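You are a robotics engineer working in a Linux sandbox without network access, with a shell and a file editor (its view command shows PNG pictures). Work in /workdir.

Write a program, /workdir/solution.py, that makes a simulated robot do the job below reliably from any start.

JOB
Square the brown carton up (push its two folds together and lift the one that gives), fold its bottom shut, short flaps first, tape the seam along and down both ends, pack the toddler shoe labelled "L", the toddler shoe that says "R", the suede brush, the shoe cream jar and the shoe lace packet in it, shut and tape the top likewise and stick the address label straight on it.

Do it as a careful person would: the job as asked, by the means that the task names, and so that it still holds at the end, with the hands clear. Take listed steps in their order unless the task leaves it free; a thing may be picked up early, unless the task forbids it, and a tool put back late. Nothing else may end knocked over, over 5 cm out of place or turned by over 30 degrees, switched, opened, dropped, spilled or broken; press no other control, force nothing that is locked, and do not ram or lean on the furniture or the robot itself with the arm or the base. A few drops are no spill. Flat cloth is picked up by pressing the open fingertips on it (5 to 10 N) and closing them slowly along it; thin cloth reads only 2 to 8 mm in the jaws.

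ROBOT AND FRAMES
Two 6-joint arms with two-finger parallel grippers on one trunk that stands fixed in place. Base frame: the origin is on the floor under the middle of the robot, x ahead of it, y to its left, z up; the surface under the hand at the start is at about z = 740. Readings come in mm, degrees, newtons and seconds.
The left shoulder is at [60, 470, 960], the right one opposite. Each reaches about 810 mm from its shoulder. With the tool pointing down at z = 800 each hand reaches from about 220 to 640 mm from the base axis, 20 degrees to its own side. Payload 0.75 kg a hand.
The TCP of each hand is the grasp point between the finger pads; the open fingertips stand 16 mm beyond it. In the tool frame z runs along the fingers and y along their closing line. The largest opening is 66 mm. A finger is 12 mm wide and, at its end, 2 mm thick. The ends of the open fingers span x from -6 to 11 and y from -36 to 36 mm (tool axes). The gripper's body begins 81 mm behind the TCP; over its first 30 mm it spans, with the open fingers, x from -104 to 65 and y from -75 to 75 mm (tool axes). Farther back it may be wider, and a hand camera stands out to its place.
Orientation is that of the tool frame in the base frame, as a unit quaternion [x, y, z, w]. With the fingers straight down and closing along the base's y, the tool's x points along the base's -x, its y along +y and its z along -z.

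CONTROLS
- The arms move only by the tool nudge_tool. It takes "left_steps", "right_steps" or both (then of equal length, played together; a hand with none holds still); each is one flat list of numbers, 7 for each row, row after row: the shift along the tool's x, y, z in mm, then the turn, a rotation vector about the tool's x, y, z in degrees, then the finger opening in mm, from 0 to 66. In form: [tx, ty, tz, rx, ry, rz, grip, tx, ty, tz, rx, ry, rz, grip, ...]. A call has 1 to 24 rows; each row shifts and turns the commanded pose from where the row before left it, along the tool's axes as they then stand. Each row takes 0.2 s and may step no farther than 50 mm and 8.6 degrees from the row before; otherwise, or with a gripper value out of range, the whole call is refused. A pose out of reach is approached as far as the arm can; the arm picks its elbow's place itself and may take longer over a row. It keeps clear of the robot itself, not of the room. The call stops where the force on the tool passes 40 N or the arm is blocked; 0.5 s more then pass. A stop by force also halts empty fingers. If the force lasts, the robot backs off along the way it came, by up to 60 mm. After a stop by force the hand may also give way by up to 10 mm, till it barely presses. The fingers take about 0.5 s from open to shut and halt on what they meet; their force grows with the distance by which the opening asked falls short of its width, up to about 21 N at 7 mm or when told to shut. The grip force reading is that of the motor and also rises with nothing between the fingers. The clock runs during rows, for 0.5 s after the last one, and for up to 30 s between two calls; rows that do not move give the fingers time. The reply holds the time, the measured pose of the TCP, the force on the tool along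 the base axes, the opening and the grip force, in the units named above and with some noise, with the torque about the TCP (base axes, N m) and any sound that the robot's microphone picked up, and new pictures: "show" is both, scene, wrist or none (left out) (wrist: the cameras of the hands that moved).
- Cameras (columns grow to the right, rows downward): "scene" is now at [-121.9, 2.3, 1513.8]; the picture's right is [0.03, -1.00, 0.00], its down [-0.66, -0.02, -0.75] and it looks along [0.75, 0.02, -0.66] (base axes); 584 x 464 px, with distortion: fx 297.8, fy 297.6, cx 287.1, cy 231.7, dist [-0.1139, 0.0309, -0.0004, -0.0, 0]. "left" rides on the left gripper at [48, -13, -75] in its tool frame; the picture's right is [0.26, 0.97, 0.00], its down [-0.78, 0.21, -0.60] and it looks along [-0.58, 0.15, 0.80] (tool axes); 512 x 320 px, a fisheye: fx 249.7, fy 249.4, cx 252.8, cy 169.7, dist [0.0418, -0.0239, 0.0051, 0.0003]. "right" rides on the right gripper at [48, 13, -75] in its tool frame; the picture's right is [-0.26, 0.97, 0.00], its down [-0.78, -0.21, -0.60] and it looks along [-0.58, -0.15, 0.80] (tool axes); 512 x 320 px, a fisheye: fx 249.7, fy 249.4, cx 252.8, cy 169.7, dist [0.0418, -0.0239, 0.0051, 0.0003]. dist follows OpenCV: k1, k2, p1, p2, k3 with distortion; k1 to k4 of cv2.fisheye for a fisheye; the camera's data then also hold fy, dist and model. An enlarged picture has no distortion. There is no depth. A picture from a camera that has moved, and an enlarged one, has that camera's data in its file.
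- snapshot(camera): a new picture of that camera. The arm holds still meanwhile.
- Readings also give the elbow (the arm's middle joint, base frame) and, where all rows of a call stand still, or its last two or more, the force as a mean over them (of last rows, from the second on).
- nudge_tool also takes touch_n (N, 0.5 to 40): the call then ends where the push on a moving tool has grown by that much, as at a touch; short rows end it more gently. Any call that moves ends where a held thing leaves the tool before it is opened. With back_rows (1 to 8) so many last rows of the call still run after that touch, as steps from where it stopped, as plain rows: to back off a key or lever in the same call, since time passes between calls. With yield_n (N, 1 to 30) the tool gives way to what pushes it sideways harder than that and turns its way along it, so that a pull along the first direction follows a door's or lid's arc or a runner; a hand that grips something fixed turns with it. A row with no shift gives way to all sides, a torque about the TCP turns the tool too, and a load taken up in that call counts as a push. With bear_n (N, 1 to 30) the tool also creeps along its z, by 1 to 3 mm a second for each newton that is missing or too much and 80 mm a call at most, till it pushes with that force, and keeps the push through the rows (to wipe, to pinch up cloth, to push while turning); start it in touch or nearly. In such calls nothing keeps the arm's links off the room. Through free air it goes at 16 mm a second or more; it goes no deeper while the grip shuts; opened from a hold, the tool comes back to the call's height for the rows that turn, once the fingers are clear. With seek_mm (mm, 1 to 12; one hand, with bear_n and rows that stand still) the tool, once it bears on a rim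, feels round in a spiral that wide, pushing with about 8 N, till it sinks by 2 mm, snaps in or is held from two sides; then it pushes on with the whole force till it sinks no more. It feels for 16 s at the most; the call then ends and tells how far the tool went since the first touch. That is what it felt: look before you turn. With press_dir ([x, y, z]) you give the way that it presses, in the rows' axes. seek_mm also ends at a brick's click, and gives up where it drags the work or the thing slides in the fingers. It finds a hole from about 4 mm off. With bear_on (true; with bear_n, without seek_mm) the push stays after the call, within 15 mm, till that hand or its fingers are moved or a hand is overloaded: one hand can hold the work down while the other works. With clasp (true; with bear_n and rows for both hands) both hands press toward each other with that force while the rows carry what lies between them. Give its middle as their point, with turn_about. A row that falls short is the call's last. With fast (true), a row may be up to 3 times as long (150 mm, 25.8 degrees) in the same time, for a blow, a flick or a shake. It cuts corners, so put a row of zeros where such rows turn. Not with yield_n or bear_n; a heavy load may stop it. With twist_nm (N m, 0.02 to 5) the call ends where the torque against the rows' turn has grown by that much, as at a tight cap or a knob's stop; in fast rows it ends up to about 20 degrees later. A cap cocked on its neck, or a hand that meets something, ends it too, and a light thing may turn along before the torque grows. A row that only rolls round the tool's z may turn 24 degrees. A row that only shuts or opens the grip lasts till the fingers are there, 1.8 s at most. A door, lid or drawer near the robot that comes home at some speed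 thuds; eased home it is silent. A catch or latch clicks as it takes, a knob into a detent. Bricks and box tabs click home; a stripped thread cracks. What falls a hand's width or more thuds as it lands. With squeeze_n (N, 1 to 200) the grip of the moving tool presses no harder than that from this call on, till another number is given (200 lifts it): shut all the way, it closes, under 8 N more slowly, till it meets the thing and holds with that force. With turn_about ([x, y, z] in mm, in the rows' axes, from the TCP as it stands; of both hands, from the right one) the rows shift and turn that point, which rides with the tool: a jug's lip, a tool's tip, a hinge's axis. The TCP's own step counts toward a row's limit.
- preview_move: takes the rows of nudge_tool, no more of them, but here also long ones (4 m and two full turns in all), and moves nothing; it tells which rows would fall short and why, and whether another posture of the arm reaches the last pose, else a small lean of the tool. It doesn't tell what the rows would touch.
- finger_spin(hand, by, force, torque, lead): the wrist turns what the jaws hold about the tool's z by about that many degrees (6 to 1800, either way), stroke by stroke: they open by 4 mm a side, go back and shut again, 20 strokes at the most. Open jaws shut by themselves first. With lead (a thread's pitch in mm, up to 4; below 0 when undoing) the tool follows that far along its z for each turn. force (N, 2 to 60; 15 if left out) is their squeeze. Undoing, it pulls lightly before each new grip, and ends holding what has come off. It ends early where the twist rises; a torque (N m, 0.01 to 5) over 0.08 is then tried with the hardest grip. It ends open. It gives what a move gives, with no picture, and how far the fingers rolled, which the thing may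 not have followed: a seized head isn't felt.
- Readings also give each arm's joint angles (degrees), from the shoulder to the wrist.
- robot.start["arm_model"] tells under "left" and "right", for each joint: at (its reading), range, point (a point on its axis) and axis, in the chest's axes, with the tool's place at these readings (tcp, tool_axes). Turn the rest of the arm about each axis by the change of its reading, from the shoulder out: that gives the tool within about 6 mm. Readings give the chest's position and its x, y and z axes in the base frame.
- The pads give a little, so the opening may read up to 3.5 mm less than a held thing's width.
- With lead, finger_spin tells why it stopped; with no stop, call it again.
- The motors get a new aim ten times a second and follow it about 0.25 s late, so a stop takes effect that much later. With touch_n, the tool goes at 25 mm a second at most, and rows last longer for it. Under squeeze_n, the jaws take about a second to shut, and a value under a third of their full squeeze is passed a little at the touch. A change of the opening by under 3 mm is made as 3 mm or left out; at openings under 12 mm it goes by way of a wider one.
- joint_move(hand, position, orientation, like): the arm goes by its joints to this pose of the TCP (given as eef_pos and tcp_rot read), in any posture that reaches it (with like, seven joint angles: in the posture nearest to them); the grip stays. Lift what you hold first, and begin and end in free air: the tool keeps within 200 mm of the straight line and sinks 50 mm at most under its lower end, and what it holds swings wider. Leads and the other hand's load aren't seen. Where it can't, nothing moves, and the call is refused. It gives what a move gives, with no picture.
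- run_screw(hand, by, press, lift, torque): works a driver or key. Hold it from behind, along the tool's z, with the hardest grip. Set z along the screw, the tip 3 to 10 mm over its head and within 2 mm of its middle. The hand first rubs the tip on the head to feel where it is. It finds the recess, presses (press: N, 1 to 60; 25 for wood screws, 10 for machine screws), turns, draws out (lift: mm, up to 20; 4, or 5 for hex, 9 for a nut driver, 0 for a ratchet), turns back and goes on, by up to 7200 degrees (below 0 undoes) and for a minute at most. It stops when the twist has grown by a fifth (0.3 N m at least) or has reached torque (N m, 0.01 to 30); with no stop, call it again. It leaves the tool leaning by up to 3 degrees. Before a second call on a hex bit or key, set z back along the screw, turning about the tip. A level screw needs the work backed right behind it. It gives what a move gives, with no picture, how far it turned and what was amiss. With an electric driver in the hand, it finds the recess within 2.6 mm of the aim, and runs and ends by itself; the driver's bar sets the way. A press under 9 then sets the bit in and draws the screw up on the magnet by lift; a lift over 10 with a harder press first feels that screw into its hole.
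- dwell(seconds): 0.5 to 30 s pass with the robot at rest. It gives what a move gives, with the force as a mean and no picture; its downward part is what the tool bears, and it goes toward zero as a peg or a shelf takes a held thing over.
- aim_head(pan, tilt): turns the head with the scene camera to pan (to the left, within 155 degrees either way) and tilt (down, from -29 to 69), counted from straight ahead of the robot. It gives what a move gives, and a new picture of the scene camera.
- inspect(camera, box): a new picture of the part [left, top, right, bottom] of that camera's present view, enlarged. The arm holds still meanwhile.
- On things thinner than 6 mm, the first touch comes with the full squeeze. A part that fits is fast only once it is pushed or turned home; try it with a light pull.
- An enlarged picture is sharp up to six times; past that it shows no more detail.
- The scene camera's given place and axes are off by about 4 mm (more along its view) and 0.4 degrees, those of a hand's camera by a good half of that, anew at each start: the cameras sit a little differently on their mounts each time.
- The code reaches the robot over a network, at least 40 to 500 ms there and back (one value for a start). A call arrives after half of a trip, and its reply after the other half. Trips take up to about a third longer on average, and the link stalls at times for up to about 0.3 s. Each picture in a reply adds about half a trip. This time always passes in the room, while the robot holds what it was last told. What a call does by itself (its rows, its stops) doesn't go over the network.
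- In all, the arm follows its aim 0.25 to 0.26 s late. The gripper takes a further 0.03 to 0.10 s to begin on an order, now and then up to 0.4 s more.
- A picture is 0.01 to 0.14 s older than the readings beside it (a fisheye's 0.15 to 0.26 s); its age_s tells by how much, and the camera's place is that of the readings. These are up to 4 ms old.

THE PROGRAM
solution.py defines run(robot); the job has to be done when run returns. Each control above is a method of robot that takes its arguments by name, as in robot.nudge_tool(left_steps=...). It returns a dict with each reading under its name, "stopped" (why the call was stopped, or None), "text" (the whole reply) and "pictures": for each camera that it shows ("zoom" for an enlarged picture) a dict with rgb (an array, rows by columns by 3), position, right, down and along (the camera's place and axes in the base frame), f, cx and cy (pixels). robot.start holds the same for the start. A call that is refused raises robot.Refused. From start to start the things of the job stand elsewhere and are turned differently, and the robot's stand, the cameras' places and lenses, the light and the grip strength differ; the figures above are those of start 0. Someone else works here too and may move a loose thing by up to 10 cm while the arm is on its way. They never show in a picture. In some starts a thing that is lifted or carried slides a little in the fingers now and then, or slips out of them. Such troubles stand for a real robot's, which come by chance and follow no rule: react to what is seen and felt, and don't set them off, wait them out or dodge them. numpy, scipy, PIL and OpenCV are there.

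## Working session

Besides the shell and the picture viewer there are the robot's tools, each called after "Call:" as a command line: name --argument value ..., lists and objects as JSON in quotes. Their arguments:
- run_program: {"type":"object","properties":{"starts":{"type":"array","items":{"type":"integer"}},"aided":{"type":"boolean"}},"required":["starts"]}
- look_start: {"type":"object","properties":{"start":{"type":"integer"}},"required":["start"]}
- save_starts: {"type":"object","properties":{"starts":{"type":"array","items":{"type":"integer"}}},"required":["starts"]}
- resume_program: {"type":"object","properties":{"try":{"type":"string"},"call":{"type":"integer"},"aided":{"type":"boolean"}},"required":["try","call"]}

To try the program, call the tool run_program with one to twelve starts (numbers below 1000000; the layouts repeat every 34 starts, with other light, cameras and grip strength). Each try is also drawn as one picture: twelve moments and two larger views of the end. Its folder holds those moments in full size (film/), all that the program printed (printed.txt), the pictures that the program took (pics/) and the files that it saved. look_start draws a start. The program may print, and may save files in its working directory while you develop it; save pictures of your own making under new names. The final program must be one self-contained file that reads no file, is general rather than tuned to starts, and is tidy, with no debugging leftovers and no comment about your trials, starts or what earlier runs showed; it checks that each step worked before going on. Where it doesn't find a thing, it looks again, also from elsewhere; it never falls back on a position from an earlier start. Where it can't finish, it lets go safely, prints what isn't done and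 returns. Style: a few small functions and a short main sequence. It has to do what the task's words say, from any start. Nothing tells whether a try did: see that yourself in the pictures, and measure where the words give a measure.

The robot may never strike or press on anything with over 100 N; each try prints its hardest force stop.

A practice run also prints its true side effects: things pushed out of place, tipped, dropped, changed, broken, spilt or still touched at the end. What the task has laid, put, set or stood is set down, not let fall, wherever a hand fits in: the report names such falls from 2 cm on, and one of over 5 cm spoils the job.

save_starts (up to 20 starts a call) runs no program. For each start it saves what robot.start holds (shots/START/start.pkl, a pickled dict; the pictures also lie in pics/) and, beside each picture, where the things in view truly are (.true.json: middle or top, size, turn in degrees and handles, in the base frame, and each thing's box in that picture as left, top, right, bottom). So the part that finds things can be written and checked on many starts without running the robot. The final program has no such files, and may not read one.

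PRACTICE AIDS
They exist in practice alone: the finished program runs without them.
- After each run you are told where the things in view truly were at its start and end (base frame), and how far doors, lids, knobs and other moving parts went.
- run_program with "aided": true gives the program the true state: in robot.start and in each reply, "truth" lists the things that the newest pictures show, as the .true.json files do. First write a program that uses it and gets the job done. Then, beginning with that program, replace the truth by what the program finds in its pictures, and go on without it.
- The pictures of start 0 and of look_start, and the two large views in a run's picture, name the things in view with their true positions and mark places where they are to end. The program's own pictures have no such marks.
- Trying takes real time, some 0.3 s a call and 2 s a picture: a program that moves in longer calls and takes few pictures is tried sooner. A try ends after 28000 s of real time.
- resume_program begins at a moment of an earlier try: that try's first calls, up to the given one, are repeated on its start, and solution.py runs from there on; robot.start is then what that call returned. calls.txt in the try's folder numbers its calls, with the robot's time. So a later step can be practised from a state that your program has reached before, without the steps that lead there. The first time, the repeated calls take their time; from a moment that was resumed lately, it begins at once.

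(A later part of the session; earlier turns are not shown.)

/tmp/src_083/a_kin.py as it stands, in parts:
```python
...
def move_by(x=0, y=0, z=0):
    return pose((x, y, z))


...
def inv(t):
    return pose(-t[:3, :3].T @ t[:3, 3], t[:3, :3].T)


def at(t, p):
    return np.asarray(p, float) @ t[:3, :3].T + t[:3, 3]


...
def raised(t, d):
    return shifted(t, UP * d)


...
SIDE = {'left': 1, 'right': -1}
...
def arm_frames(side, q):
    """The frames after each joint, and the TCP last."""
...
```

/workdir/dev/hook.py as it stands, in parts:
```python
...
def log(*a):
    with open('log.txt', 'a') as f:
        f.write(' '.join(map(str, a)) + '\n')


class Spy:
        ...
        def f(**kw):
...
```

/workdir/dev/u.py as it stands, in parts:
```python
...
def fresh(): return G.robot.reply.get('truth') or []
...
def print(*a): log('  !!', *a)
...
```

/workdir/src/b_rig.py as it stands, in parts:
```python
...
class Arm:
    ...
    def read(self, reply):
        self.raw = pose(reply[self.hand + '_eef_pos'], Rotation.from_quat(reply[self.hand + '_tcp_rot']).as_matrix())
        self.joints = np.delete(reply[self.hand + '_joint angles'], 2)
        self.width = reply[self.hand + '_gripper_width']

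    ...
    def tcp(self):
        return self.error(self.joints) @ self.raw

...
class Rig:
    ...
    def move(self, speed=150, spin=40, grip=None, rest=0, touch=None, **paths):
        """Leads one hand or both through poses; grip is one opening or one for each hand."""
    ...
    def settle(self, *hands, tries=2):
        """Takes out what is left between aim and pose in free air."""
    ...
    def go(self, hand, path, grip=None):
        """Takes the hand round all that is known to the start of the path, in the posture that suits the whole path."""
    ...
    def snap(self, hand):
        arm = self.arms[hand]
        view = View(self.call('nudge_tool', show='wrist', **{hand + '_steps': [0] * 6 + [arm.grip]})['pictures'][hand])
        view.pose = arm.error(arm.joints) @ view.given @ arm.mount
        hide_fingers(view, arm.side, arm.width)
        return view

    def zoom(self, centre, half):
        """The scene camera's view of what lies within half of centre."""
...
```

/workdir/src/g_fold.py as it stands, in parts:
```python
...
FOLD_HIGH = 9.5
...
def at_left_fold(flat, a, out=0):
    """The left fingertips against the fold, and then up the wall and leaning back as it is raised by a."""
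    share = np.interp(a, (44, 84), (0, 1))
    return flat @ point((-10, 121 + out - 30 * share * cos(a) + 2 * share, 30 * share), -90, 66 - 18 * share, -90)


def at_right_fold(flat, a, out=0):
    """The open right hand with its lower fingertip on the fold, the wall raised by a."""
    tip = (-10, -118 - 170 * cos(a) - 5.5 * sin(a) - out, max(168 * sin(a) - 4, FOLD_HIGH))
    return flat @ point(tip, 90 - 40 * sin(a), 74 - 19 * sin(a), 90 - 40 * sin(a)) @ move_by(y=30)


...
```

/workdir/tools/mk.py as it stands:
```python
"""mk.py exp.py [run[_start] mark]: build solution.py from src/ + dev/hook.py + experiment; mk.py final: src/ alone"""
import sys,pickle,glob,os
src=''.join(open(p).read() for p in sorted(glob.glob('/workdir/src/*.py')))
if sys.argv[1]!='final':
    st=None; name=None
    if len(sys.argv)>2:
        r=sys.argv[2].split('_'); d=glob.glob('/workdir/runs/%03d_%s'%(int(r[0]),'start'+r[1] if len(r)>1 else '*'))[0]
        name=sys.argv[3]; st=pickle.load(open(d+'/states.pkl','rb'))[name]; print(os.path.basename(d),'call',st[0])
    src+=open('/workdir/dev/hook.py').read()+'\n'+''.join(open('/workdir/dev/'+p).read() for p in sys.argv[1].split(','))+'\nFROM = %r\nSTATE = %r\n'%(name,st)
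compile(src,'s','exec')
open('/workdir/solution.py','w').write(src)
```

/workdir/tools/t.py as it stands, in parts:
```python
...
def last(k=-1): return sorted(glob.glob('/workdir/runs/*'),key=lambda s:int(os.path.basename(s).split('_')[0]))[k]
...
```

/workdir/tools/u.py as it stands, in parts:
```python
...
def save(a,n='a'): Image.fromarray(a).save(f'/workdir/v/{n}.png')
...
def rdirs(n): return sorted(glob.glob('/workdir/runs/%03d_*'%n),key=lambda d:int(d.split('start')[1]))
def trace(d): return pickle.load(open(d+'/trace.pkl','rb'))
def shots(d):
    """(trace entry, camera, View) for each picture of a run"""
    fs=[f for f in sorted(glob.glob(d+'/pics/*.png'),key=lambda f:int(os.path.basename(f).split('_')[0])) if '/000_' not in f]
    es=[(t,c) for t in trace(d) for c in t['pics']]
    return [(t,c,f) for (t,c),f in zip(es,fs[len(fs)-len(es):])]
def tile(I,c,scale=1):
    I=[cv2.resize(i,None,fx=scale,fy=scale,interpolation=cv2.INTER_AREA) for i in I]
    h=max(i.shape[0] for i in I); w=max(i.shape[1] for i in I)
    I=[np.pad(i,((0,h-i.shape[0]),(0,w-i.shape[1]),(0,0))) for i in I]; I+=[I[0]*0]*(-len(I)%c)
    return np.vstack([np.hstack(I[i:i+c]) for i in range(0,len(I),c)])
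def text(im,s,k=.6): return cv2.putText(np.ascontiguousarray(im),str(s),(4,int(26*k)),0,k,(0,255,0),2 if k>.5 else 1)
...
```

Call:
run_program --starts '[63,61,12,51,29,28]' --aided true

```text
start 63: the program ran to its end; ended at 278 s after 177 calls; force stops 0; side effects: none; picture: runs/084_start63/film.png
truly, at the start (base frame, mm): toddler shoe middle [348.0, 482.0, 762.0], turned -11.0 degrees; brown carton inside top [380.0, 196.0, 828.0], turned -85.0 degrees; toddler shoe middle [586.0, 264.0, 762.0], turned 94.0 degrees; suede brush middle [485.0, 428.0, 754.0], turned 140.0 degrees; shoe cream jar middle [406.0, 583.0, 759.0], turned 140.0 degrees; shoe lace packet middle [600.0, 451.0, 751.0], turned 154.0 degrees; address label middle [394.0, -378.0, 815.0], turned -116.0 degrees; brown carton back bottom flap middle [347.0, 23.0, 752.0], turned to 0.0 degrees (shut 90.0, open 0.0); brown carton back wall middle [440.0, 31.0, 752.0], turned to 178.0 degrees (shut 90.0, open 0.0); brown carton front bottom flap middle [331.0, 192.0, 742.0], turned to 0.0 degrees (shut 90.0, open 0.0); brown carton left bottom flap middle [332.0, 227.0, 749.0], turned to 0.0 degrees (shut 90.0, open 0.0); brown carton back top flap middle [534.0, 40.0, 752.0], turned to 0.0 degrees (shut 90.0, open 0.0); red tape gun middle [456.0, -154.0, 769.0], turned -1.0 degrees; brown carton left wall middle [421.0, 235.0, 749.0], turned to 2.0 degrees (shut 90.0, open 0.0); brown carton left top flap middle [511.0, 244.0, 749.0], turned to 0.0 degrees (shut 90.0, open 0.0)
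truly, at the end (base frame, mm): brown carton middle [402.0, 188.0, 742.0], turned -89.0 degrees; toddler shoe middle [348.0, 482.0, 762.0], turned -11.0 degrees; brown carton inside top [357.0, 187.0, 828.0], turned -89.0 degrees; toddler shoe middle [586.0, 264.0, 762.0], turned 94.0 degrees; suede brush middle [485.0, 428.0, 754.0], turned 140.0 degrees; shoe cream jar middle [406.0, 583.0, 759.0], turned 140.0 degrees; shoe lace packet middle [600.0, 451.0, 751.0], turned 154.0 degrees; address label middle [394.0, -378.0, 815.0], turned -116.0 degrees; label feeder middle [418.0, -389.0, 777.0], turned -116.0 degrees; brown carton left bottom flap middle [311.0, 221.0, 749.0], turned to 0.0 degrees (shut 90.0, open 0.0); middle side bar middle [570.0, -578.0, 760.0], turned -90.0 degrees; brown carton left wall middle [401.0, 224.0, 749.0], turned to 2.0 degrees (shut 90.0, open 0.0); top side bar middle [570.0, -638.0, 759.0], turned -90.0 degrees
truly, parts that move: brown carton back bottom flap turns from 90 (shut) to 0 (open) degrees: 0 at the start, 0 to 0 on the way, 0 at the end; brown carton back wall turns from 90 (shut) to 0 (open) degrees: 178 at the start, 178 to 178 on the way, 178 at the end; brown carton front bottom flap turns from 90 (shut) to 0 (open) degrees: 0 at the start, 0 to 0.1 on the way, 0 at the end; brown carton left bottom flap turns from 90 (shut) to 0 (open) degrees: 0 at the start, 0 to 0 on the way, 0 at the end; brown carton back top flap turns from 90 (shut) to 0 (open) degrees: 0 at the start, 0 to 0 on the way, 0 at the end; brown carton left wall turns from 90 (shut) to 0 (open) degrees: 2 at the start, 2 to 2 on the way, 2 at the end; brown carton left top flap turns from 90 (shut) to 0 (open) degrees: 0 at the start, 0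 to 0 on the way, 0 at the end; brown carton front top flap turns from 90 (shut) to 0 (open) degrees: 0 at the start, 0 to 0 on the way, 0 at the end

start 61: the program ran to its end; ended at 91 s after 58 calls; force stops 0; side effects: pc carton right is still touched; picture: runs/084_start61/film.png
truly, at the start (base frame, mm): brown carton middle [290.0, 147.0, 742.0], turned -79.0 degrees; toddler shoe middle [334.0, 442.0, 762.0], turned 8.0 degrees; brown carton inside top [246.0, 138.0, 828.0], turned -79.0 degrees; toddler shoe middle [390.0, 352.0, 762.0], turned 10.0 degrees; suede brush middle [433.0, 541.0, 754.0], turned -50.0 degrees; shoe cream jar middle [568.0, 262.0, 759.0], turned 17.0 degrees; shoe lace packet middle [618.0, 420.0, 751.0], turned 128.0 degrees; address label middle [556.0, -433.0, 815.0], turned -81.0 degrees; brown carton back wall middle [323.0, -20.0, 752.0], turned to 178.0 degrees (shut 90.0, open 0.0); brown carton back bottom flap middle [231.0, -38.0, 752.0], turned to 0.0 degrees (shut 90.0, open 0.0); brown carton back top flap middle [415.0, -1.0, 752.0], turned to 0.0 degrees (shut 90.0, open 0.0); brown carton front bottom flap middle [198.0, 129.0, 742.0], turned to 0.0 degrees (shut 90.0, open 0.0); brown carton left wall middle [283.0, 181.0, 749.0], turned to 2.0 degrees (shut 90.0, open 0.0); brown carton left bottom flap middle [195.0, 164.0, 749.0], turned to 0.0 degrees (shut 90.0, open 0.0); brown carton front top flap middle [382.0, 165.0, 742.0], turned to 0.0 degrees (shut 90.0, open 0.0); brown carton left top flap middle [371.0, 199.0, 749.0], turned to 0.0 degrees (shut 90.0, open 0.0)
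truly, at the end (base frame, mm): brown carton middle [385.0, 141.0, 742.0], turned -89.0 degrees; toddler shoe middle [334.0, 442.0, 762.0], turned 8.0 degrees; brown carton inside top [341.0, 141.0, 828.0], turned -89.0 degrees; toddler shoe middle [390.0, 352.0, 762.0], turned 10.0 degrees; suede brush middle [433.0, 541.0, 754.0], turned -50.0 degrees; shoe cream jar middle [568.0, 262.0, 759.0], turned 17.0 degrees; shoe lace packet middle [618.0, 420.0, 751.0], turned 128.0 degrees; address label middle [556.0, -433.0, 815.0], turned -81.0 degrees; brown carton back wall middle [385.0, 139.0, 915.0], turned to 90.7 degrees (shut 90.0, open 0.0); brown carton left wall middle [384.0, 262.0, 829.0], turned to 89.3 degrees (shut 90.0, open 0.0); brown carton right wall middle [387.0, 18.0, 829.0], turned to 89.3 degrees (shut 90.0, open 0.0); brown carton back bottom flap middle [291.0, 138.0, 915.0], turned to 0.0 degrees (shut 90.0, open 0.0); brown carton left bottom flap middle [294.0, 261.0, 829.0], turned to 0.0 degrees (shut 90.0, open 0.0); brown carton right bottom flap middle [297.0, 17.0, 828.0], turned to 0.0 degrees (shut 90.0, open 0.0); brown carton left top flap middle [474.0, 263.0, 829.0], turned to 0.0 degrees (shut 90.0, open 0.0); brown carton back top flap middle [479.0, 140.0, 915.0], turned to 0.0 degrees (shut 90.0, open 0.0)
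truly, parts that move: brown carton back wall turns from 90 (shut) to 0 (open) degrees: 178 at the start, 84.4 to 178 on the way, 90.7 at the end; brown carton back bottom flap turns from 90 (shut) to 0 (open) degrees: 0 at the start, 0 to 0 on the way, 0 at the end; brown carton back top flap turns from 90 (shut) to 0 (open) degrees: 0 at the start, 0 to 0 on the way, 0 at the end; brown carton front bottom flap turns from 90 (shut) to 0 (open) degrees: 0 at the start, 0 to 0.2 on the way, 0.2 at the end; brown carton left wall turns from 90 (shut) to 0 (open) degrees: 2 at the start, 2 to 95.6 on the way, 89.3 at the end; brown carton left bottom flap turns from 90 (shut) to 0 (open) degrees: 0 at the start, 0 to 0 on the way, 0 at the end; brown carton front top flap turns from 90 (shut) to 0 (open) degrees: 0 at the start, 0 to 0 on the way, 0 at the end; brown carton left top flap turns from 90 (shut) to 0 (open) degrees: 0 at the start, 0 to 0 on the way, 0 at the end

start 12: the program ran to its end; ended at 160 s after 91 calls; force stops 0; side effects: pc carton right is still touched; picture: runs/084_start12/film.png
truly, at the start (base frame, mm): brown carton middle [441.0, 100.0, 742.0], turned -90.0 degrees; toddler shoe middle [371.0, 385.0, 762.0], turned 0.0 degrees; brown carton inside top [396.0, 100.0, 828.0], turned -90.0 degrees; toddler shoe middle [669.0, 396.0, 762.0], turned -71.0 degrees; suede brush middle [504.0, 267.0, 754.0], turned -34.0 degrees; shoe cream jar middle [558.0, 453.0, 759.0], turned -73.0 degrees; shoe lace packet middle [606.0, 263.0, 751.0], turned -88.0 degrees; address label middle [511.0, -450.0, 815.0], turned -90.0 degrees; brown carton back bottom flap middle [347.0, -70.0, 752.0], turned to 0.0 degrees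 (shut 90.0, open 0.0); brown carton back wall middle [441.0, -70.0, 752.0], turned to 178.0 degrees (shut 90.0, open 0.0); brown carton front bottom flap middle [347.0, 100.0, 742.0], turned to 0.0 degrees (shut 90.0, open 0.0); brown carton back top flap middle [535.0, -70.0, 752.0], turned to 0.0 degrees (shut 90.0, open 0.0); brown carton left bottom flap middle [351.0, 135.0, 749.0], turned to 0.0 degrees (shut 90.0, open 0.0); brown carton left wall middle [441.0, 135.0, 749.0], turned to 2.0 degrees (shut 90.0, open 0.0); red tape gun middle [455.0, -298.0, 769.0], turned 5.0 degrees; brown carton front top flap middle [535.0, 100.0, 742.0], turned to 0.0 degrees (shut 90.0, open 0.0)
truly, at the end (base frame, mm): brown carton middle [434.0, 80.0, 742.0], turned -91.0 degrees; toddler shoe middle [371.0, 385.0, 762.0], turned 0.0 degrees; brown carton inside top [389.0, 80.0, 828.0], turned -91.0 degrees; toddler shoe middle [669.0, 396.0, 762.0], turned -71.0 degrees; suede brush middle [504.0, 267.0, 754.0], turned -34.0 degrees; shoe cream jar middle [558.0, 453.0, 759.0], turned -73.0 degrees; shoe lace packet middle [606.0, 263.0, 751.0], turned -88.0 degrees; address label middle [511.0, -450.0, 815.0], turned -90.0 degrees; brown carton back wall middle [434.0, 83.0, 915.0], turned to 89.1 degrees (shut 90.0, open 0.0); brown carton left wall middle [435.0, 203.0, 829.0], turned to 90.9 degrees (shut 90.0, open 0.0); brown carton right wall middle [433.0, -41.0, 829.0], turned to 90.9 degrees (shut 90.0, open 0.0); brown carton back bottom flap middle [340.0, 83.0, 915.0], turned to 0.0 degrees (shut 90.0, open 0.0); brown carton left bottom flap middle [345.0, 205.0, 829.0], turned to -1.0 degrees (shut 90.0, open 0.0); brown carton right bottom flap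 middle [343.0, -39.0, 828.0], turned to 1.3 degrees (shut 90.0, open 0.0); brown carton left top flap middle [525.0, 202.0, 829.0], turned to 0.0 degrees (shut 90.0, open 0.0); brown carton back top flap middle [528.0, 82.0, 915.0], turned to 0.0 degrees (shut 90.0, open 0.0)
truly, parts that move: brown carton back bottom flap turns from 90 (shut) to 0 (open) degrees: 0 at the start, 0 to 0 on the way, 0 at the end; brown carton back wall turns from 90 (shut) to 0 (open) degrees: 178 at the start, 88.9 to 178 on the way, 89.1 at the end; brown carton front bottom flap turns from 90 (shut) to 0 (open) degrees: 0 at the start, 0 to 2.4 on the way, 1 at the end; brown carton back top flap turns from 90 (shut) to 0 (open) degrees: 0 at the start, 0 to 0 on the way, 0 at the end; brown carton left bottom flap turns from 90 (shut) to 0 (open) degrees: 0 at the start, -1 to 0 on the way, -1 at the end; brown carton left wall turns from 90 (shut) to 0 (open) degrees: 2 at the start, 2 to 91.1 on the way, 90.9 at the end; brown carton front top flap turns from 90 (shut) to 0 (open) degrees: 0 at the start, 0 to 0 on the way, 0 at the end; brown carton left top flap turns from 90 (shut) to 0 (open) degrees: 0 at the start, 0 to 0 on the way, 0 at the end

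start 51: the program ran to its end; ended at 81 s after 51 calls; force stops 0; side effects: pc carton right is still touched; picture: runs/084_start51/film.png
truly, at the start (base frame, mm): toddler shoe middle [472.0, 487.0, 762.0], turned -13.0 degrees; brown carton inside top [442.0, 161.0, 828.0], turned -83.0 degrees; toddler shoe middle [789.0, 498.0, 762.0], turned -165.0 degrees; suede brush middle [712.0, 224.0, 754.0], turned -114.0 degrees; shoe cream jar middle [647.0, 489.0, 759.0], turned 27.0 degrees; shoe lace packet middle [510.0, 348.0, 751.0], turned -4.0 degrees; address label middle [565.0, -377.0, 815.0], turned -82.0 degrees; brown carton back bottom flap middle [415.0, -13.0, 752.0], turned to 0.0 degrees (shut 90.0, open 0.0); brown carton front bottom flap middle [393.0, 155.0, 742.0], turned to 0.0 degrees (shut 90.0, open 0.0); brown carton back wall middle [508.0, -1.0, 752.0], turned to 178.0 degrees (shut 90.0, open 0.0); brown carton left bottom flap middle [393.0, 191.0, 749.0], turned to 0.0 degrees (shut 90.0, open 0.0); brown carton left wall middle [482.0, 202.0, 749.0], turned to 2.0 degrees (shut 90.0, open 0.0); brown carton back top flap middle [601.0, 10.0, 752.0], turned to 0.0 degrees (shut 90.0, open 0.0); brown carton front top flap middle [580.0, 179.0, 742.0], turned to 0.0 degrees (shut 90.0, open 0.0); brown carton left top flap middle [571.0, 213.0, 749.0], turned to 0.0 degrees (shut 90.0, open 0.0); red tape gun middle [587.0, -212.0, 769.0], turned -2.0 degrees
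truly, at the end (base frame, mm): brown carton middle [486.0, 172.0, 742.0], turned -82.0 degrees; toddler shoe middle [472.0, 487.0, 762.0], turned -13.0 degrees; brown carton inside top [442.0, 165.0, 828.0], turned -82.0 degrees; toddler shoe middle [789.0, 498.0, 762.0], turned -165.0 degrees; suede brush middle [712.0, 224.0, 754.0], turned -114.0 degrees; shoe cream jar middle [647.0, 489.0, 759.0], turned 27.0 degrees; shoe lace packet middle [510.0, 348.0, 751.0], turned -4.0 degrees; brown carton back wall middle [487.0, 165.0, 915.0], turned to 92.5 degrees (shut 90.0, open 0.0); brown carton left wall middle [469.0, 289.0, 829.0], turned to 87.5 degrees (shut 90.0, open 0.0); brown carton right wall middle [504.0, 48.0, 828.0], turned to 87.5 degrees (shut 90.0, open 0.0); brown carton back bottom flap middle [394.0, 151.0, 915.0], turned to 0.1 degrees (shut 90.0, open 0.0); brown carton right bottom flap middle [415.0, 35.0, 828.0], turned to -0.0 degrees (shut 90.0, open 0.0); brown carton left bottom flap middle [380.0, 276.0, 829.0], turned to 0.0 degrees (shut 90.0, open 0.0); brown carton left top flap middle [558.0, 302.0, 829.0], turned to 0.0 degrees (shut 90.0, open 0.0); brown carton back top flap middle [580.0, 179.0, 915.0], turned to 0.1 degrees (shut 90.0, open 0.0); brown carton right top flap middle [593.0, 61.0, 828.0], turned to -0.0 degrees (shut 90.0, open 0.0)
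truly, parts that move: brown carton back bottom flap turns from 90 (shut) to 0 (open) degrees: 0 at the start, 0 to 0.1 on the way, 0.1 at the end; brown carton front bottom flap turns from 90 (shut) to 0 (open) degrees: 0 at the start, 0 to 0.1 on the way, 0.1 at the end; brown carton back wall turns from 90 (shut) to 0 (open) degrees: 178 at the start, 84.9 to 178 on the way, 92.5 at the end; brown carton left bottom flap turns from 90 (shut) to 0 (open) degrees: 0 at the start, 0 to 0 on the way, 0 at the end; brown carton left wall turns from 90 (shut) to 0 (open) degrees: 2 at the start, 2 to 95.1 on the way, 87.5 at the end; brown carton back top flap turns from 90 (shut) to 0 (open) degrees: 0 at the start, 0 to 0.1 on the way, 0.1 at the end; brown carton front top flap turns from 90 (shut) to 0 (open) degrees: 0 at the start, 0 to 0 on the way, 0 at the end; brown carton left top flap turns from 90 (shut) to 0 (open) degrees: 0 at the start, 0 to 0 on the way, 0 at the end

start 29: the program ran to its end; ended at 150 s after 93 calls; force stops 0; side effects: pc carton right is still touched; picture: runs/084_start29/film.png
truly, at the start (base frame, mm): toddler shoe middle [348.0, 482.0, 762.0], turned -11.0 degrees; brown carton inside top [380.0, 196.0, 828.0], turned -85.0 degrees; toddler shoe middle [586.0, 264.0, 762.0], turned 94.0 degrees; suede brush middle [485.0, 428.0, 754.0], turned 140.0 degrees; shoe cream jar middle [406.0, 583.0, 759.0], turned 140.0 degrees; shoe lace packet middle [600.0, 451.0, 751.0], turned 154.0 degrees; address label middle [394.0, -378.0, 815.0], turned -116.0 degrees; brown carton back bottom flap middle [347.0, 23.0, 752.0], turned to 0.0 degrees (shut 90.0, open 0.0); brown carton back wall middle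 [440.0, 31.0, 752.0], turned to 178.0 degrees (shut 90.0, open 0.0); brown carton front bottom flap middle [331.0, 192.0, 742.0], turned to 0.0 degrees (shut 90.0, open 0.0); brown carton left bottom flap middle [332.0, 227.0, 749.0], turned to 0.0 degrees (shut 90.0, open 0.0); brown carton back top flap middle [534.0, 40.0, 752.0], turned to 0.0 degrees (shut 90.0, open 0.0); brown carton left wall middle [421.0, 235.0, 749.0], turned to 2.0 degrees (shut 90.0, open 0.0); red tape gun middle [456.0, -154.0, 769.0], turned -1.0 degrees; brown carton left top flap middle [511.0, 244.0, 749.0], turned to 0.0 degrees (shut 90.0, open 0.0); brown carton front top flap middle [518.0, 209.0, 742.0], turned to 0.0 degrees (shut 90.0, open 0.0)
truly, at the end (base frame, mm): brown carton middle [409.0, 215.0, 742.0], turned -90.0 degrees; toddler shoe middle [348.0, 482.0, 762.0], turned -11.0 degrees; brown carton inside top [364.0, 215.0, 828.0], turned -90.0 degrees; toddler shoe middle [586.0, 264.0, 762.0], turned 94.0 degrees; suede brush middle [485.0, 428.0, 754.0], turned 140.0 degrees; shoe cream jar middle [406.0, 583.0, 759.0], turned 140.0 degrees; shoe lace packet middle [600.0, 451.0, 751.0], turned 154.0 degrees; address label middle [394.0, -378.0, 815.0], turned -116.0 degrees; brown carton back wall middle [409.0, 210.0, 915.0], turned to 91.7 degrees (shut 90.0, open 0.0); brown carton left wall middle [409.0, 334.0, 829.0], turned to 88.3 degrees (shut 90.0, open 0.0); brown carton right wall middle [408.0, 91.0, 829.0], turned to 88.3 degrees (shut 90.0, open 0.0); brown carton back bottom flap middle [315.0, 210.0, 915.0], turned to 0.1 degrees (shut 90.0, open 0.0); brown carton left bottom flap middle [319.0, 335.0, 829.0], turned to 0.0 degrees (shut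 90.0, open 0.0); brown carton right bottom flap middle [318.0, 91.0, 828.0], turned to 0.0 degrees (shut 90.0, open 0.0); brown carton left top flap middle [499.0, 334.0, 829.0], turned to 0.0 degrees (shut 90.0, open 0.0); brown carton back top flap middle [503.0, 210.0, 915.0], turned to 0.1 degrees (shut 90.0, open 0.0)
truly, parts that move: brown carton back bottom flap turns from 90 (shut) to 0 (open) degrees: 0 at the start, 0 to 0.1 on the way, 0.1 at the end; brown carton back wall turns from 90 (shut) to 0 (open) degrees: 178 at the start, 85.1 to 178 on the way, 91.7 at the end; brown carton front bottom flap turns from 90 (shut) to 0 (open) degrees: 0 at the start, 0 to 0.6 on the way, 0.6 at the end; brown carton left bottom flap turns from 90 (shut) to 0 (open) degrees: 0 at the start, 0 to 0 on the way, 0 at the end; brown carton back top flap turns from 90 (shut) to 0 (open) degrees: 0 at the start, 0 to 0.1 on the way, 0.1 at the end; brown carton left wall turns from 90 (shut) to 0 (open) degrees: 2 at the start, 2 to 94.9 on the way, 88.3 at the end; brown carton left top flap turns from 90 (shut) to 0 (open) degrees: 0 at the start, 0 to 0 on the way, 0 at the end; brown carton front top flap turns from 90 (shut) to 0 (open) degrees: 0 at the start, 0 to 0 on the way, 0 at the end

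start 28: the program ran to its end; ended at 289 s after 173 calls; force stops 0; side effects: none; picture: runs/084_start28/film.png
truly, at the start (base frame, mm): toddler shoe middle [440.0, 502.0, 762.0], turned -11.0 degrees; brown carton inside top [427.0, 228.0, 828.0], turned -98.0 degrees; toddler shoe middle [339.0, 399.0, 762.0], turned 8.0 degrees; suede brush middle [439.0, 605.0, 754.0], turned 167.0 degrees; shoe cream jar middle [321.0, 572.0, 759.0], turned -20.0 degrees; shoe lace packet middle [555.0, 435.0, 751.0], turned 75.0 degrees; address label middle [524.0, -363.0, 815.0], turned -122.0 degrees; brown carton back bottom flap middle [355.0, 66.0, 752.0], turned to 0.0 degrees (shut 90.0, open 0.0); brown carton back wall middle [448.0, 53.0, 752.0], turned to 178.0 degrees (shut 90.0, open 0.0); brown carton left bottom flap middle [386.0, 268.0, 749.0], turned to 0.0 degrees (shut 90.0, open 0.0); brown carton front bottom flap middle [378.0, 234.0, 742.0], turned to 0.0 degrees (shut 90.0, open 0.0); brown carton left wall middle [476.0, 256.0, 749.0], turned to 2.0 degrees (shut 90.0, open 0.0); brown carton back top flap middle [541.0, 40.0, 752.0], turned to 0.0 degrees (shut 90.0, open 0.0); red tape gun middle [474.0, -173.0, 769.0], turned -8.0 degrees; brown carton left top flap middle [565.0, 244.0, 749.0], turned to 0.0 degrees (shut 90.0, open 0.0); brown carton front top flap middle [564.0, 209.0, 742.0], turned to 0.0 degrees (shut 90.0, open 0.0)
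truly, at the end (base frame, mm): brown carton middle [404.0, 166.0, 742.0], turned -85.0 degrees; toddler shoe middle [440.0, 502.0, 762.0], turned -11.0 degrees; brown carton inside top [359.0, 162.0, 828.0], turned -85.0 degrees; toddler shoe middle [339.0, 399.0, 762.0], turned 8.0 degrees; suede brush middle [439.0, 605.0, 754.0], turned 167.0 degrees; shoe cream jar middle [321.0, 572.0, 759.0], turned -20.0 degrees; shoe lace packet middle [555.0, 435.0, 751.0], turned 75.0 degrees; address label middle [524.0, -363.0, 815.0], turned -122.0 degrees; label feeder middle [546.0, -376.0, 777.0], turned -122.0 degrees; brown carton left bottom flap middle [311.0, 193.0, 749.0], turned to 0.0 degrees (shut 90.0, open 0.0)
truly, parts that move: brown carton back bottom flap turns from 90 (shut) to 0 (open) degrees: 0 at the start, 0 to 0 on the way, 0 at the end; brown carton back wall turns from 90 (shut) to 0 (open) degrees: 178 at the start, 178 to 178 on the way, 178 at the end; brown carton left bottom flap turns from 90 (shut) to 0 (open) degrees: 0 at the start, 0 to 0 on the way, 0 at the end; brown carton front bottom flap turns from 90 (shut) to 0 (open) degrees: 0 at the start, 0 to 0 on the way, 0 at the end; brown carton left wall turns from 90 (shut) to 0 (open) degrees: 2 at the start, 2 to 2 on the way, 2 at the end; brown carton back top flap turns from 90 (shut) to 0 (open) degrees: 0 at the start, 0 to 0 on the way, 0 at the end; brown carton left top flap turns from 90 (shut) to 0 (open) degrees: 0 at the start, 0 to 0 on the way, 0 at the end; brown carton front top flap turns from 90 (shut) to 0 (open) degrees: 0 at the start, 0 to 0 on the way, -0 at the end
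```

```bash
cd /workdir && cat > tools/sq.py <<'E'
exec(open('/workdir/tools/u.py').read())
for r in map(int,sys.argv[1:]):
  for d in rdirs(r):
    T=trace(d); seq=[]
    for e in T+[dict(at=[])]:
        if e['at'][-2:]==['lift_fold','move']: seq.append(e)
        elif 'lift_fold' not in e['at'] and seq:
            def off(e,h):
                q=np.delete(e['r'][h+'_joint angles'],2); return (arm_frames(SIDE[h],q)[-1]-arm_frames(SIDE[h],e['q'][h])[-1])[:3,3].round().astype(int)
            z=lambda e:int(round(e['aim']['right'][2,3]+off(e,'right')[2]-763.6))
            if len(seq)>5: print(d[-11:],'y',int(seq[1]['aim']['right'][1,3]),'tab',off(seq[1],'left')[2],off(seq[1],'right')[2],'pre',off(seq[3],'left'),off(seq[3],'right'),'z',z(seq[3]),'sq',off(seq[4],'left'),off(seq[4],'right'),'z',z(seq[4]),'F',int(seq[4]['r']['left_contact_force'][1]),int(seq[4]['r']['right_contact_force'][1]),'up',off(seq[5],'right'),'OK' if len(seq)>7 else 'FAIL')
            seq=[]
E
python3 tools/sq.py 84
```

```text
084_start12 y -172 tab 4 2 pre [0 0 4] [0 0 1] z 10 sq [3 0 0] [4 0 3] z 21 F 0 3 up [ 0 -1  0] FAIL
084_start12 y -191 tab 4 2 pre [1 0 4] [ 4  0 -1] z 8 sq [ 3 -2  4] [5 2 2] z 20 F 0 2 up [0 0 0] FAIL
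084_start12 y -194 tab 4 3 pre [-1  1  4] [ 4 -6 -1] z 8 sq [ 8 23 -6] [ 11 -24 -10] z 9 F 25 -20 up [ 4 -8  0] OK
084_start28 y -71 tab 4 2 pre [-1  0  4] [ 1  1 -1] z 7 sq [1 0 0] [1 2 1] z 21 F 1 8 up [1 0 1] FAIL
084_start28 y -87 tab 4 2 pre [-3  1  4] [3 0 0] z 8 sq [-2  2  0] [4 2 3] z 24 F 1 8 up [ 0  0 -1] FAIL
084_start28 y -86 tab 4 2 pre [-2  1  4] [2 3 1] z 9 sq [-2  2 -2] [3 4 3] z 25 F 2 6 up [2 2 0] FAIL
084_start28 y -88 tab 4 2 pre [-2  1  4] [ 2  3 -1] z 8 sq [ 0  0 -1] [3 4 2] z 25 F 1 4 up [0 1 1] FAIL
084_start28 y -89 tab 4 1 pre [-1  0  4] [1 3 1] z 10 sq [1 1 0] [3 4 2] z 26 F 1 3 up [1 0 1] FAIL
084_start29 y -62 tab 4 2 pre [-2  1  3] [1 3 2] z 11 sq [-1  1 -1] [3 4 3] z 24 F 0 8 up [0 0 0] FAIL
084_start29 y -59 tab 3 2 pre [-4  0  3] [ 2 -6 -1] z 8 sq [ 3 18 -3] [ 12 -24 -14] z 8 F 22 -13 up [ 6 -8 -3] OK
084_start51 y -103 tab 3 3 pre [ 2 -1  4] [ 6 -8  0] z 9 sq [ 6 19 -5] [ 24 -34  -9] z 9 F 18 -6 up [ 10 -12  -1] OK
084_start61 y -136 tab 3 2 pre [-1  0  3] [ 1 -4 -1] z 8 sq [ 2 16 -5] [ 10 -18 -10] z 9 F 21 -10 up [ 3 -6 -1] OK
084_start63 y -62 tab 3 3 pre [-1  2  4] [0 1 1] z 10 sq [-2  1  0] [0 3 1] z 22 F 1 8 up [0 0 0] FAIL
084_start63 y -60 tab 4 2 pre [-1  0  4] [0 2 1] z 10 sq [-2  0 -1] [2 3 0] z 22 F 0 7 up [-1  0 -1] FAIL
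084_start63 y -59 tab 4 2 pre [-2  1  4] [1 3 3] z 12 sq [-2  0 -2] [0 4 2] z 26 F 2 6 up [-1  0  0] FAIL
084_start63 y -60 tab 4 3 pre [0 2 4] [ 0  1 -1] z 8 sq [0 1 0] [0 2 0] z 25 F 2 2 up [ 0  0 -2] FAIL
084_start63 y -61 tab 4 2 pre [-1  2  4] [1 2 2] z 11 sq [-2  2 -1] [2 1 1] z 27 F 2 3 up [0 0 0] FAIL
```

```bash
cd /workdir && python3 tools/tv.py 84 63 52 60 | cut -c1-200; cat > dev/x8.py <<'E'
UNTIL = 'square'
def lift_fold(rig, flat, force):
    left, right, flat = rig.left, rig.right, flat @ move_by(y=4)
    rig.go('right', [raised(at_right_fold(flat, 0, 13), 80)] + [at_right_fold(flat, a) for a in (0, 45, 90)], grip=60)
    for out in (13, -25):
        at_h = lambda h: raised(at_right_fold(flat, 0, out), h - FOLD_HIGH)
        rig.move(right=at_h(30)); rig.settle('right')
        o = []
        for h in range(8, -13, -3) if out > 0 else range(20, -2, -3):
            rig.move(right=at_h(h), speed=25, rest=2); o.append('%d:%.1f(%.0f)' % (h, right.tcp[2, 3] - right.aim[2, 3] + h, rig.robot.last['right_contact_force'][2]))
        log('out', out, 'w', right.width, *o)
        rig.zoom(at(flat, (-10, -288, 10)), 70); rig.snap('right')
        rig.move(right=at_h(30))
    raise RuntimeError
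E
python3 tools/mk.py u.py,x8.py
```

```text
52 nudge re_up/lift_fold/settle |l [395 341 769] off [0 1 -2] F [2 0 4] q3 122 q5 36 |r [397 -62 778] off [0 0 -3] F [0 0 2] q3 85 q5 42   
53 nudge pt/square_up/lift_fold |l [395 341 751] off [0 2 3] F [-13 8 22] q3 122 q5 35 |r [397 -62 760] off [0 -1 3] F [-4 -6 10] q3 85 q5 41   
54 nudge pt/square_up/lift_fold |r [397 -62 772] off [-1 -1 -3] F [3 3 -5] q3 85 q5 42   
55 nudge re_up/lift_fold/settle   
56 nudge pt/square_up/lift_fold |r [397 -42 772] off [0 1 1] F [-7 -9 2] q3 81 q5 43   
57 nudge pt/square_up/lift_fold |l [390 324 758] off [-2 1 0] F [-1 1 -6] q3 122 q5 36 |r [389 -25 784] off [0 3 1] F [8 9 -3] q3 81 q5 41   
58 nudge pt/square_up/lift_fold |l [393 336 756] off [3 -1 2] F [3 -2 -4] q3 122 q5 35 |r [391 -25 854] off [0 0 0] F [9 8 -3] q3 89 q5 34   
59 nudge pt/square_up/lift_fold |l [395 341 754] off [4 -1 3] F [4 0 -1] q3 122 q5 34 |r [397 -62 773] off [-1 0 1] F [7 8 -5] q3 85 q5 42   
60 nudge attempt/withdraw |l [398 359 829] off [1 1 0] F [3 -2 -6] q3 122 q5 45   
```

Call:
run_program --starts '[63,51]' --aided true

```text
start 63: the program ran to its end; ended at 99 s after 71 calls; force stops 0; side effects: none; picture: runs/085_start63/film.png
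truly, at the start (base frame, mm): toddler shoe middle [348.0, 482.0, 762.0], turned -11.0 degrees; brown carton inside top [380.0, 196.0, 828.0], turned -85.0 degrees; toddler shoe middle [586.0, 264.0, 762.0], turned 94.0 degrees; suede brush middle [485.0, 428.0, 754.0], turned 140.0 degrees; shoe cream jar middle [406.0, 583.0, 759.0], turned 140.0 degrees; shoe lace packet middle [600.0, 451.0, 751.0], turned 154.0 degrees; address label middle [394.0, -378.0, 815.0], turned -116.0 degrees; brown carton back bottom flap middle [347.0, 23.0, 752.0], turned to 0.0 degrees (shut 90.0, open 0.0); brown carton back wall middle [440.0, 31.0, 752.0], turned to 178.0 degrees (shut 90.0, open 0.0); brown carton front bottom flap middle [331.0, 192.0, 742.0], turned to 0.0 degrees (shut 90.0, open 0.0); brown carton left bottom flap middle [332.0, 227.0, 749.0], turned to 0.0 degrees (shut 90.0, open 0.0); brown carton back top flap middle [534.0, 40.0, 752.0], turned to 0.0 degrees (shut 90.0, open 0.0); red tape gun middle [456.0, -154.0, 769.0], turned -1.0 degrees; brown carton left wall middle [421.0, 235.0, 749.0], turned to 2.0 degrees (shut 90.0, open 0.0); brown carton left top flap middle [511.0, 244.0, 749.0], turned to 0.0 degrees (shut 90.0, open 0.0)
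truly, at the end (base frame, mm): toddler shoe middle [348.0, 482.0, 762.0], turned -11.0 degrees; brown carton inside top [362.0, 208.0, 828.0], turned -90.0 degrees; toddler shoe middle [586.0, 264.0, 762.0], turned 94.0 degrees; suede brush middle [485.0, 428.0, 754.0], turned 140.0 degrees; shoe cream jar middle [406.0, 583.0, 759.0], turned 140.0 degrees; shoe lace packet middle [600.0, 451.0, 751.0], turned 154.0 degrees; address label middle [394.0, -378.0, 815.0], turned -116.0 degrees; brown carton back wall middle [406.0, 38.0, 752.0], turned to 178.0 degrees (shut 90.0, open 0.0); brown carton back bottom flap middle [312.0, 38.0, 752.0], turned to 0.0 degrees (shut 90.0, open 0.0); brown carton back top flap middle [500.0, 38.0, 752.0], turned to 0.0 degrees (shut 90.0, open 0.0); brown carton left wall middle [406.0, 243.0, 749.0], turned to 2.0 degrees (shut 90.0, open 0.0); red tape gun middle [456.0, -154.0, 769.0], turned -1.0 degrees; brown carton left bottom flap middle [316.0, 243.0, 749.0], turned to 0.0 degrees (shut 90.0, open 0.0); brown carton left top flap middle [496.0, 243.0, 749.0], turned to 0.0 degrees (shut 90.0, open 0.0); brown carton front bottom flap middle [312.0, 208.0, 742.0], turned to 0.0 degrees (shut 90.0, open 0.0); brown carton front top flap middle [500.0, 208.0, 742.0], turned to 0.0 degrees (shut 90.0, open 0.0)
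truly, parts that move: brown carton back bottom flap turns from 90 (shut) to 0 (open) degrees: 0 at the start, 0 to 0 on the way, 0 at the end; brown carton back wall turns from 90 (shut) to 0 (open) degrees: 178 at the start, 178 to 178 on the way, 178 at the end; brown carton front bottom flap turns from 90 (shut) to 0 (open) degrees: 0 at the start, 0 to 0 on the way, 0 at the end; brown carton left bottom flap turns from 90 (shut) to 0 (open) degrees: 0 at the start, 0 to 0 on the way, 0 at the end; brown carton back top flap turns from 90 (shut) to 0 (open) degrees: 0 at the start, 0 to 0 on the way, 0 at the end; brown carton left wall turns from 90 (shut) to 0 (open) degrees: 2 at the start, 2 to 2 on the way, 2 at the end; brown carton left top flap turns from 90 (shut) to 0 (open) degrees: 0 at the start, 0 to 0 on the way, 0 at the end; brown carton front top flap turns from 90 (shut) to 0 (open) degrees: 0 at the start, 0 to 0 on the way, 0 at the end

start 51: the program ran to its end; ended at 86 s after 63 calls; force stops 0; side effects: none; picture: runs/085_start51/film.png
truly, at the start (base frame, mm): toddler shoe middle [472.0, 487.0, 762.0], turned -13.0 degrees; brown carton inside top [442.0, 161.0, 828.0], turned -83.0 degrees; toddler shoe middle [789.0, 498.0, 762.0], turned -165.0 degrees; suede brush middle [712.0, 224.0, 754.0], turned -114.0 degrees; shoe cream jar middle [647.0, 489.0, 759.0], turned 27.0 degrees; shoe lace packet middle [510.0, 348.0, 751.0], turned -4.0 degrees; address label middle [565.0, -377.0, 815.0], turned -82.0 degrees; brown carton back bottom flap middle [415.0, -13.0, 752.0], turned to 0.0 degrees (shut 90.0, open 0.0); brown carton front bottom flap middle [393.0, 155.0, 742.0], turned to 0.0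 degrees (shut 90.0, open 0.0); brown carton back wall middle [508.0, -1.0, 752.0], turned to 178.0 degrees (shut 90.0, open 0.0); brown carton left bottom flap middle [393.0, 191.0, 749.0], turned to 0.0 degrees (shut 90.0, open 0.0); brown carton left wall middle [482.0, 202.0, 749.0], turned to 2.0 degrees (shut 90.0, open 0.0); brown carton back top flap middle [601.0, 10.0, 752.0], turned to 0.0 degrees (shut 90.0, open 0.0); brown carton front top flap middle [580.0, 179.0, 742.0], turned to 0.0 degrees (shut 90.0, open 0.0); brown carton left top flap middle [571.0, 213.0, 749.0], turned to 0.0 degrees (shut 90.0, open 0.0); red tape gun middle [587.0, -212.0, 769.0], turned -2.0 degrees
truly, at the end (base frame, mm): toddler shoe middle [472.0, 487.0, 762.0], turned -13.0 degrees; brown carton inside top [445.0, 164.0, 828.0], turned -84.0 degrees; toddler shoe middle [789.0, 498.0, 762.0], turned -165.0 degrees; suede brush middle [712.0, 224.0, 754.0], turned -114.0 degrees; shoe cream jar middle [647.0, 489.0, 759.0], turned 27.0 degrees; shoe lace packet middle [510.0, 348.0, 751.0], turned -4.0 degrees; address label middle [565.0, -377.0, 815.0], turned -82.0 degrees; brown carton back wall middle [509.0, 0.0, 752.0], turned to 178.0 degrees (shut 90.0, open 0.0); brown carton back bottom flap middle [415.0, -11.0, 752.0], turned to 0.0 degrees (shut 90.0, open 0.0); brown carton back top flap middle [602.0, 10.0, 752.0], turned to 0.0 degrees (shut 90.0, open 0.0); red tape gun middle [587.0, -212.0, 769.0], turned -2.0 degrees; brown carton front bottom flap middle [396.0, 158.0, 742.0], turned to -0.0 degrees (shut 90.0, open 0.0); brown carton front top flap middle [583.0, 179.0, 742.0], turned to -0.0 degrees (shut 90.0, open 0.0); brown carton left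 wall middle [486.0, 204.0, 749.0], turned to 2.0 degrees (shut 90.0, open 0.0); brown carton left bottom flap middle [396.0, 193.0, 749.0], turned to 0.0 degrees (shut 90.0, open 0.0); brown carton left top flap middle [575.0, 214.0, 749.0], turned to 0.0 degrees (shut 90.0, open 0.0)
truly, parts that move: brown carton back bottom flap turns from 90 (shut) to 0 (open) degrees: 0 at the start, 0 to 0 on the way, 0 at the end; brown carton front bottom flap turns from 90 (shut) to 0 (open) degrees: 0 at the start, 0 to 0 on the way, -0 at the end; brown carton back wall turns from 90 (shut) to 0 (open) degrees: 178 at the start, 178 to 178 on the way, 178 at the end; brown carton left bottom flap turns from 90 (shut) to 0 (open) degrees: 0 at the start, 0 to 0 on the way, 0 at the end; brown carton left wall turns from 90 (shut) to 0 (open) degrees: 2 at the start, 2 to 2 on the way, 2 at the end; brown carton back top flap turns from 90 (shut) to 0 (open) degrees: 0 at the start, 0 to 0 on the way, 0 at the end; brown carton front top flap turns from 90 (shut) to 0 (open) degrees: 0 at the start, 0 to 0 on the way, -0 at the end; brown carton left top flap turns from 90 (shut) to 0 (open) degrees: 0 at the start, 0 to 0 on the way, 0 at the end
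```

```bash
cd /workdir && grep -h "^out" runs/085*/log.txt; python3 - <<'E'
exec(open('/workdir/tools/u.py').read())
I=[]
for d in rdirs(85):
    for e,c,f in shots(d)[-4:]: im=np.array(Image.open(f).convert('RGB')); I.append(text(cv2.resize(im,None,fx=400/im.shape[1],fy=400/im.shape[1]),d[-2:]+' %d'%e['n']))
save(tile(I,4))
E
```

```text
out 13 w 60.3 8:6.7(3) 5:3.9(3) 2:0.7(5) -1:0.8(8) -4:0.8(11) -7:0.7(14) -10:0.6(17)
out -25 w 59.9 20:21.5(3) 17:17.2(3) 14:15.1(3) 11:13.0(3) 8:10.0(3) 5:8.6(6) 2:8.5(9) -1:8.6(16)
out 13 w 60.6 8:7.6(3) 5:4.7(3) 2:2.1(3) -1:-0.4(8) -4:-0.3(13) -7:-0.3(17) -10:-0.4(22)
out -25 w 60.0 20:21.1(3) 17:20.4(3) 14:17.3(3) 11:14.7(3) 8:11.2(3) 5:8.5(6) 2:8.5(8) -1:8.5(13)
```

View /workdir/v/a.png

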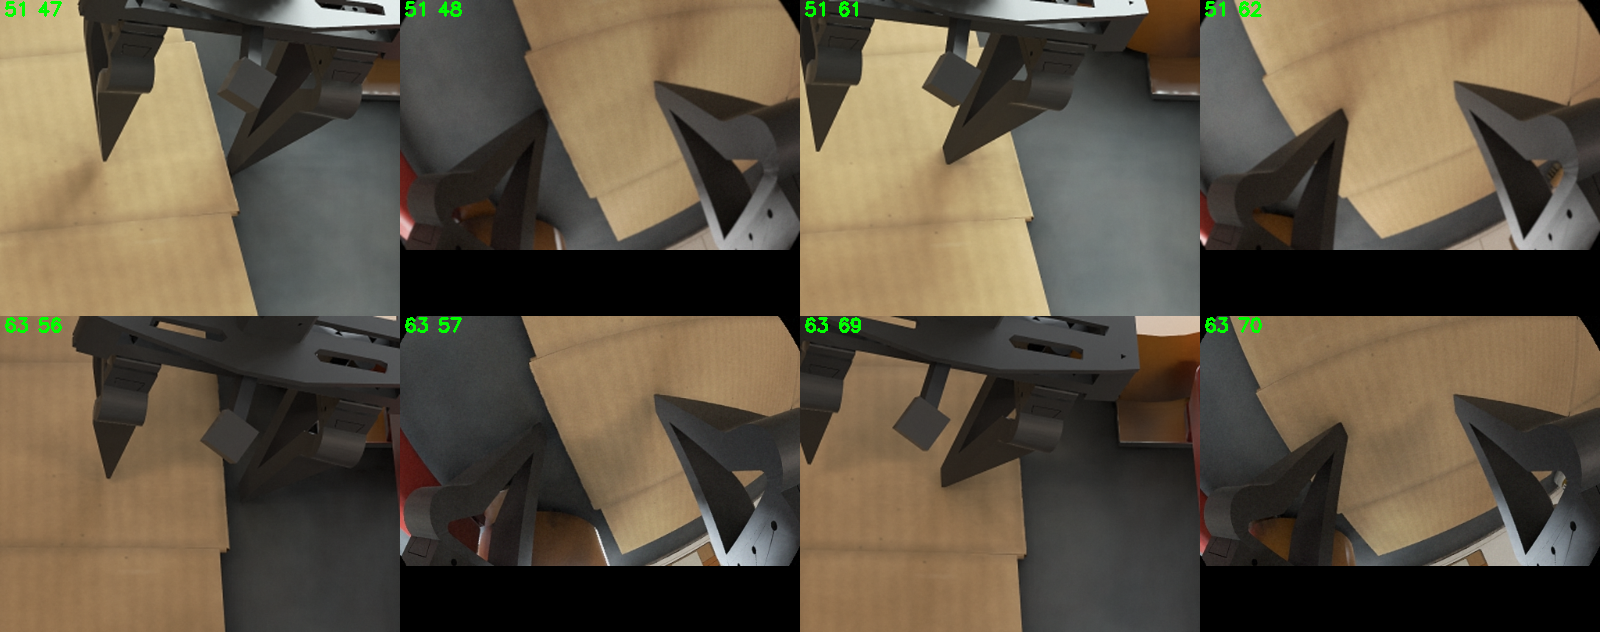

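```bash
cd /workdir && cat > dev/x8.py <<'E'
UNTIL = 'square'
def lift_fold(rig, flat, force):
    left, right, inward, flat = rig.left, rig.right, flat[:3, 1], flat @ move_by(y=4)
    angles = [0, 4, 8, 12, 16] + list(range(24, 89, 8)) + [90]
    rig.go('left', [raised(at_left_fold(flat, 0), 80)] + [at_left_fold(flat, a) for a in angles], grip=0)
    rig.go('right', [raised(at_right_fold(flat, 0, 13), 80)] + [at_right_fold(flat, a) for a in angles], grip=60)
    def tell(tag):
        rig.zoom(at(flat, (0, -85, 10)), 240)
        T = {t['name'][13:]: t for t in fresh() if t['name'].startswith('brown carton')}
        log(tag, 'L', at(inv(flat) @ left.tcp, (0, 0, 16)), 'R', at(inv(flat) @ right.tcp, (0, -30, 16)), *[(k[:9], at(inv(flat), T[k]['centre'])[1:], T[k].get('now', T[k].get('tilt'))) for k in ('', 'back wall', 'left wall') if k in T], 'F', rig.robot.last['left_contact_force'][1], rig.robot.last['right_contact_force'][1])
    on_table = lambda h: {'left': raised(at_left_fold(flat, 0), h), 'right': raised(at_right_fold(flat, 0, 13), h - FOLD_HIGH)}
    rig.move(**on_table(15)); rig.settle(*SIDE); tell('over')
    rig.move(speed=35, rest=1, **on_table(-3)); tell('table')
    rig.move(right=at_right_fold(flat, 0, 13), speed=35); rig.settle('right'); tell('ready')
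    for out in (4, 0, -4, -8, -12, -18):
        rig.move(right=at_right_fold(flat, 0, out), speed=25, rest=1); tell('out %d' % out)
        if out in (0, -8): rig.snap('right')
    raise RuntimeError
E
python3 tools/mk.py u.py,x8.py
```

```text
(no output)
```

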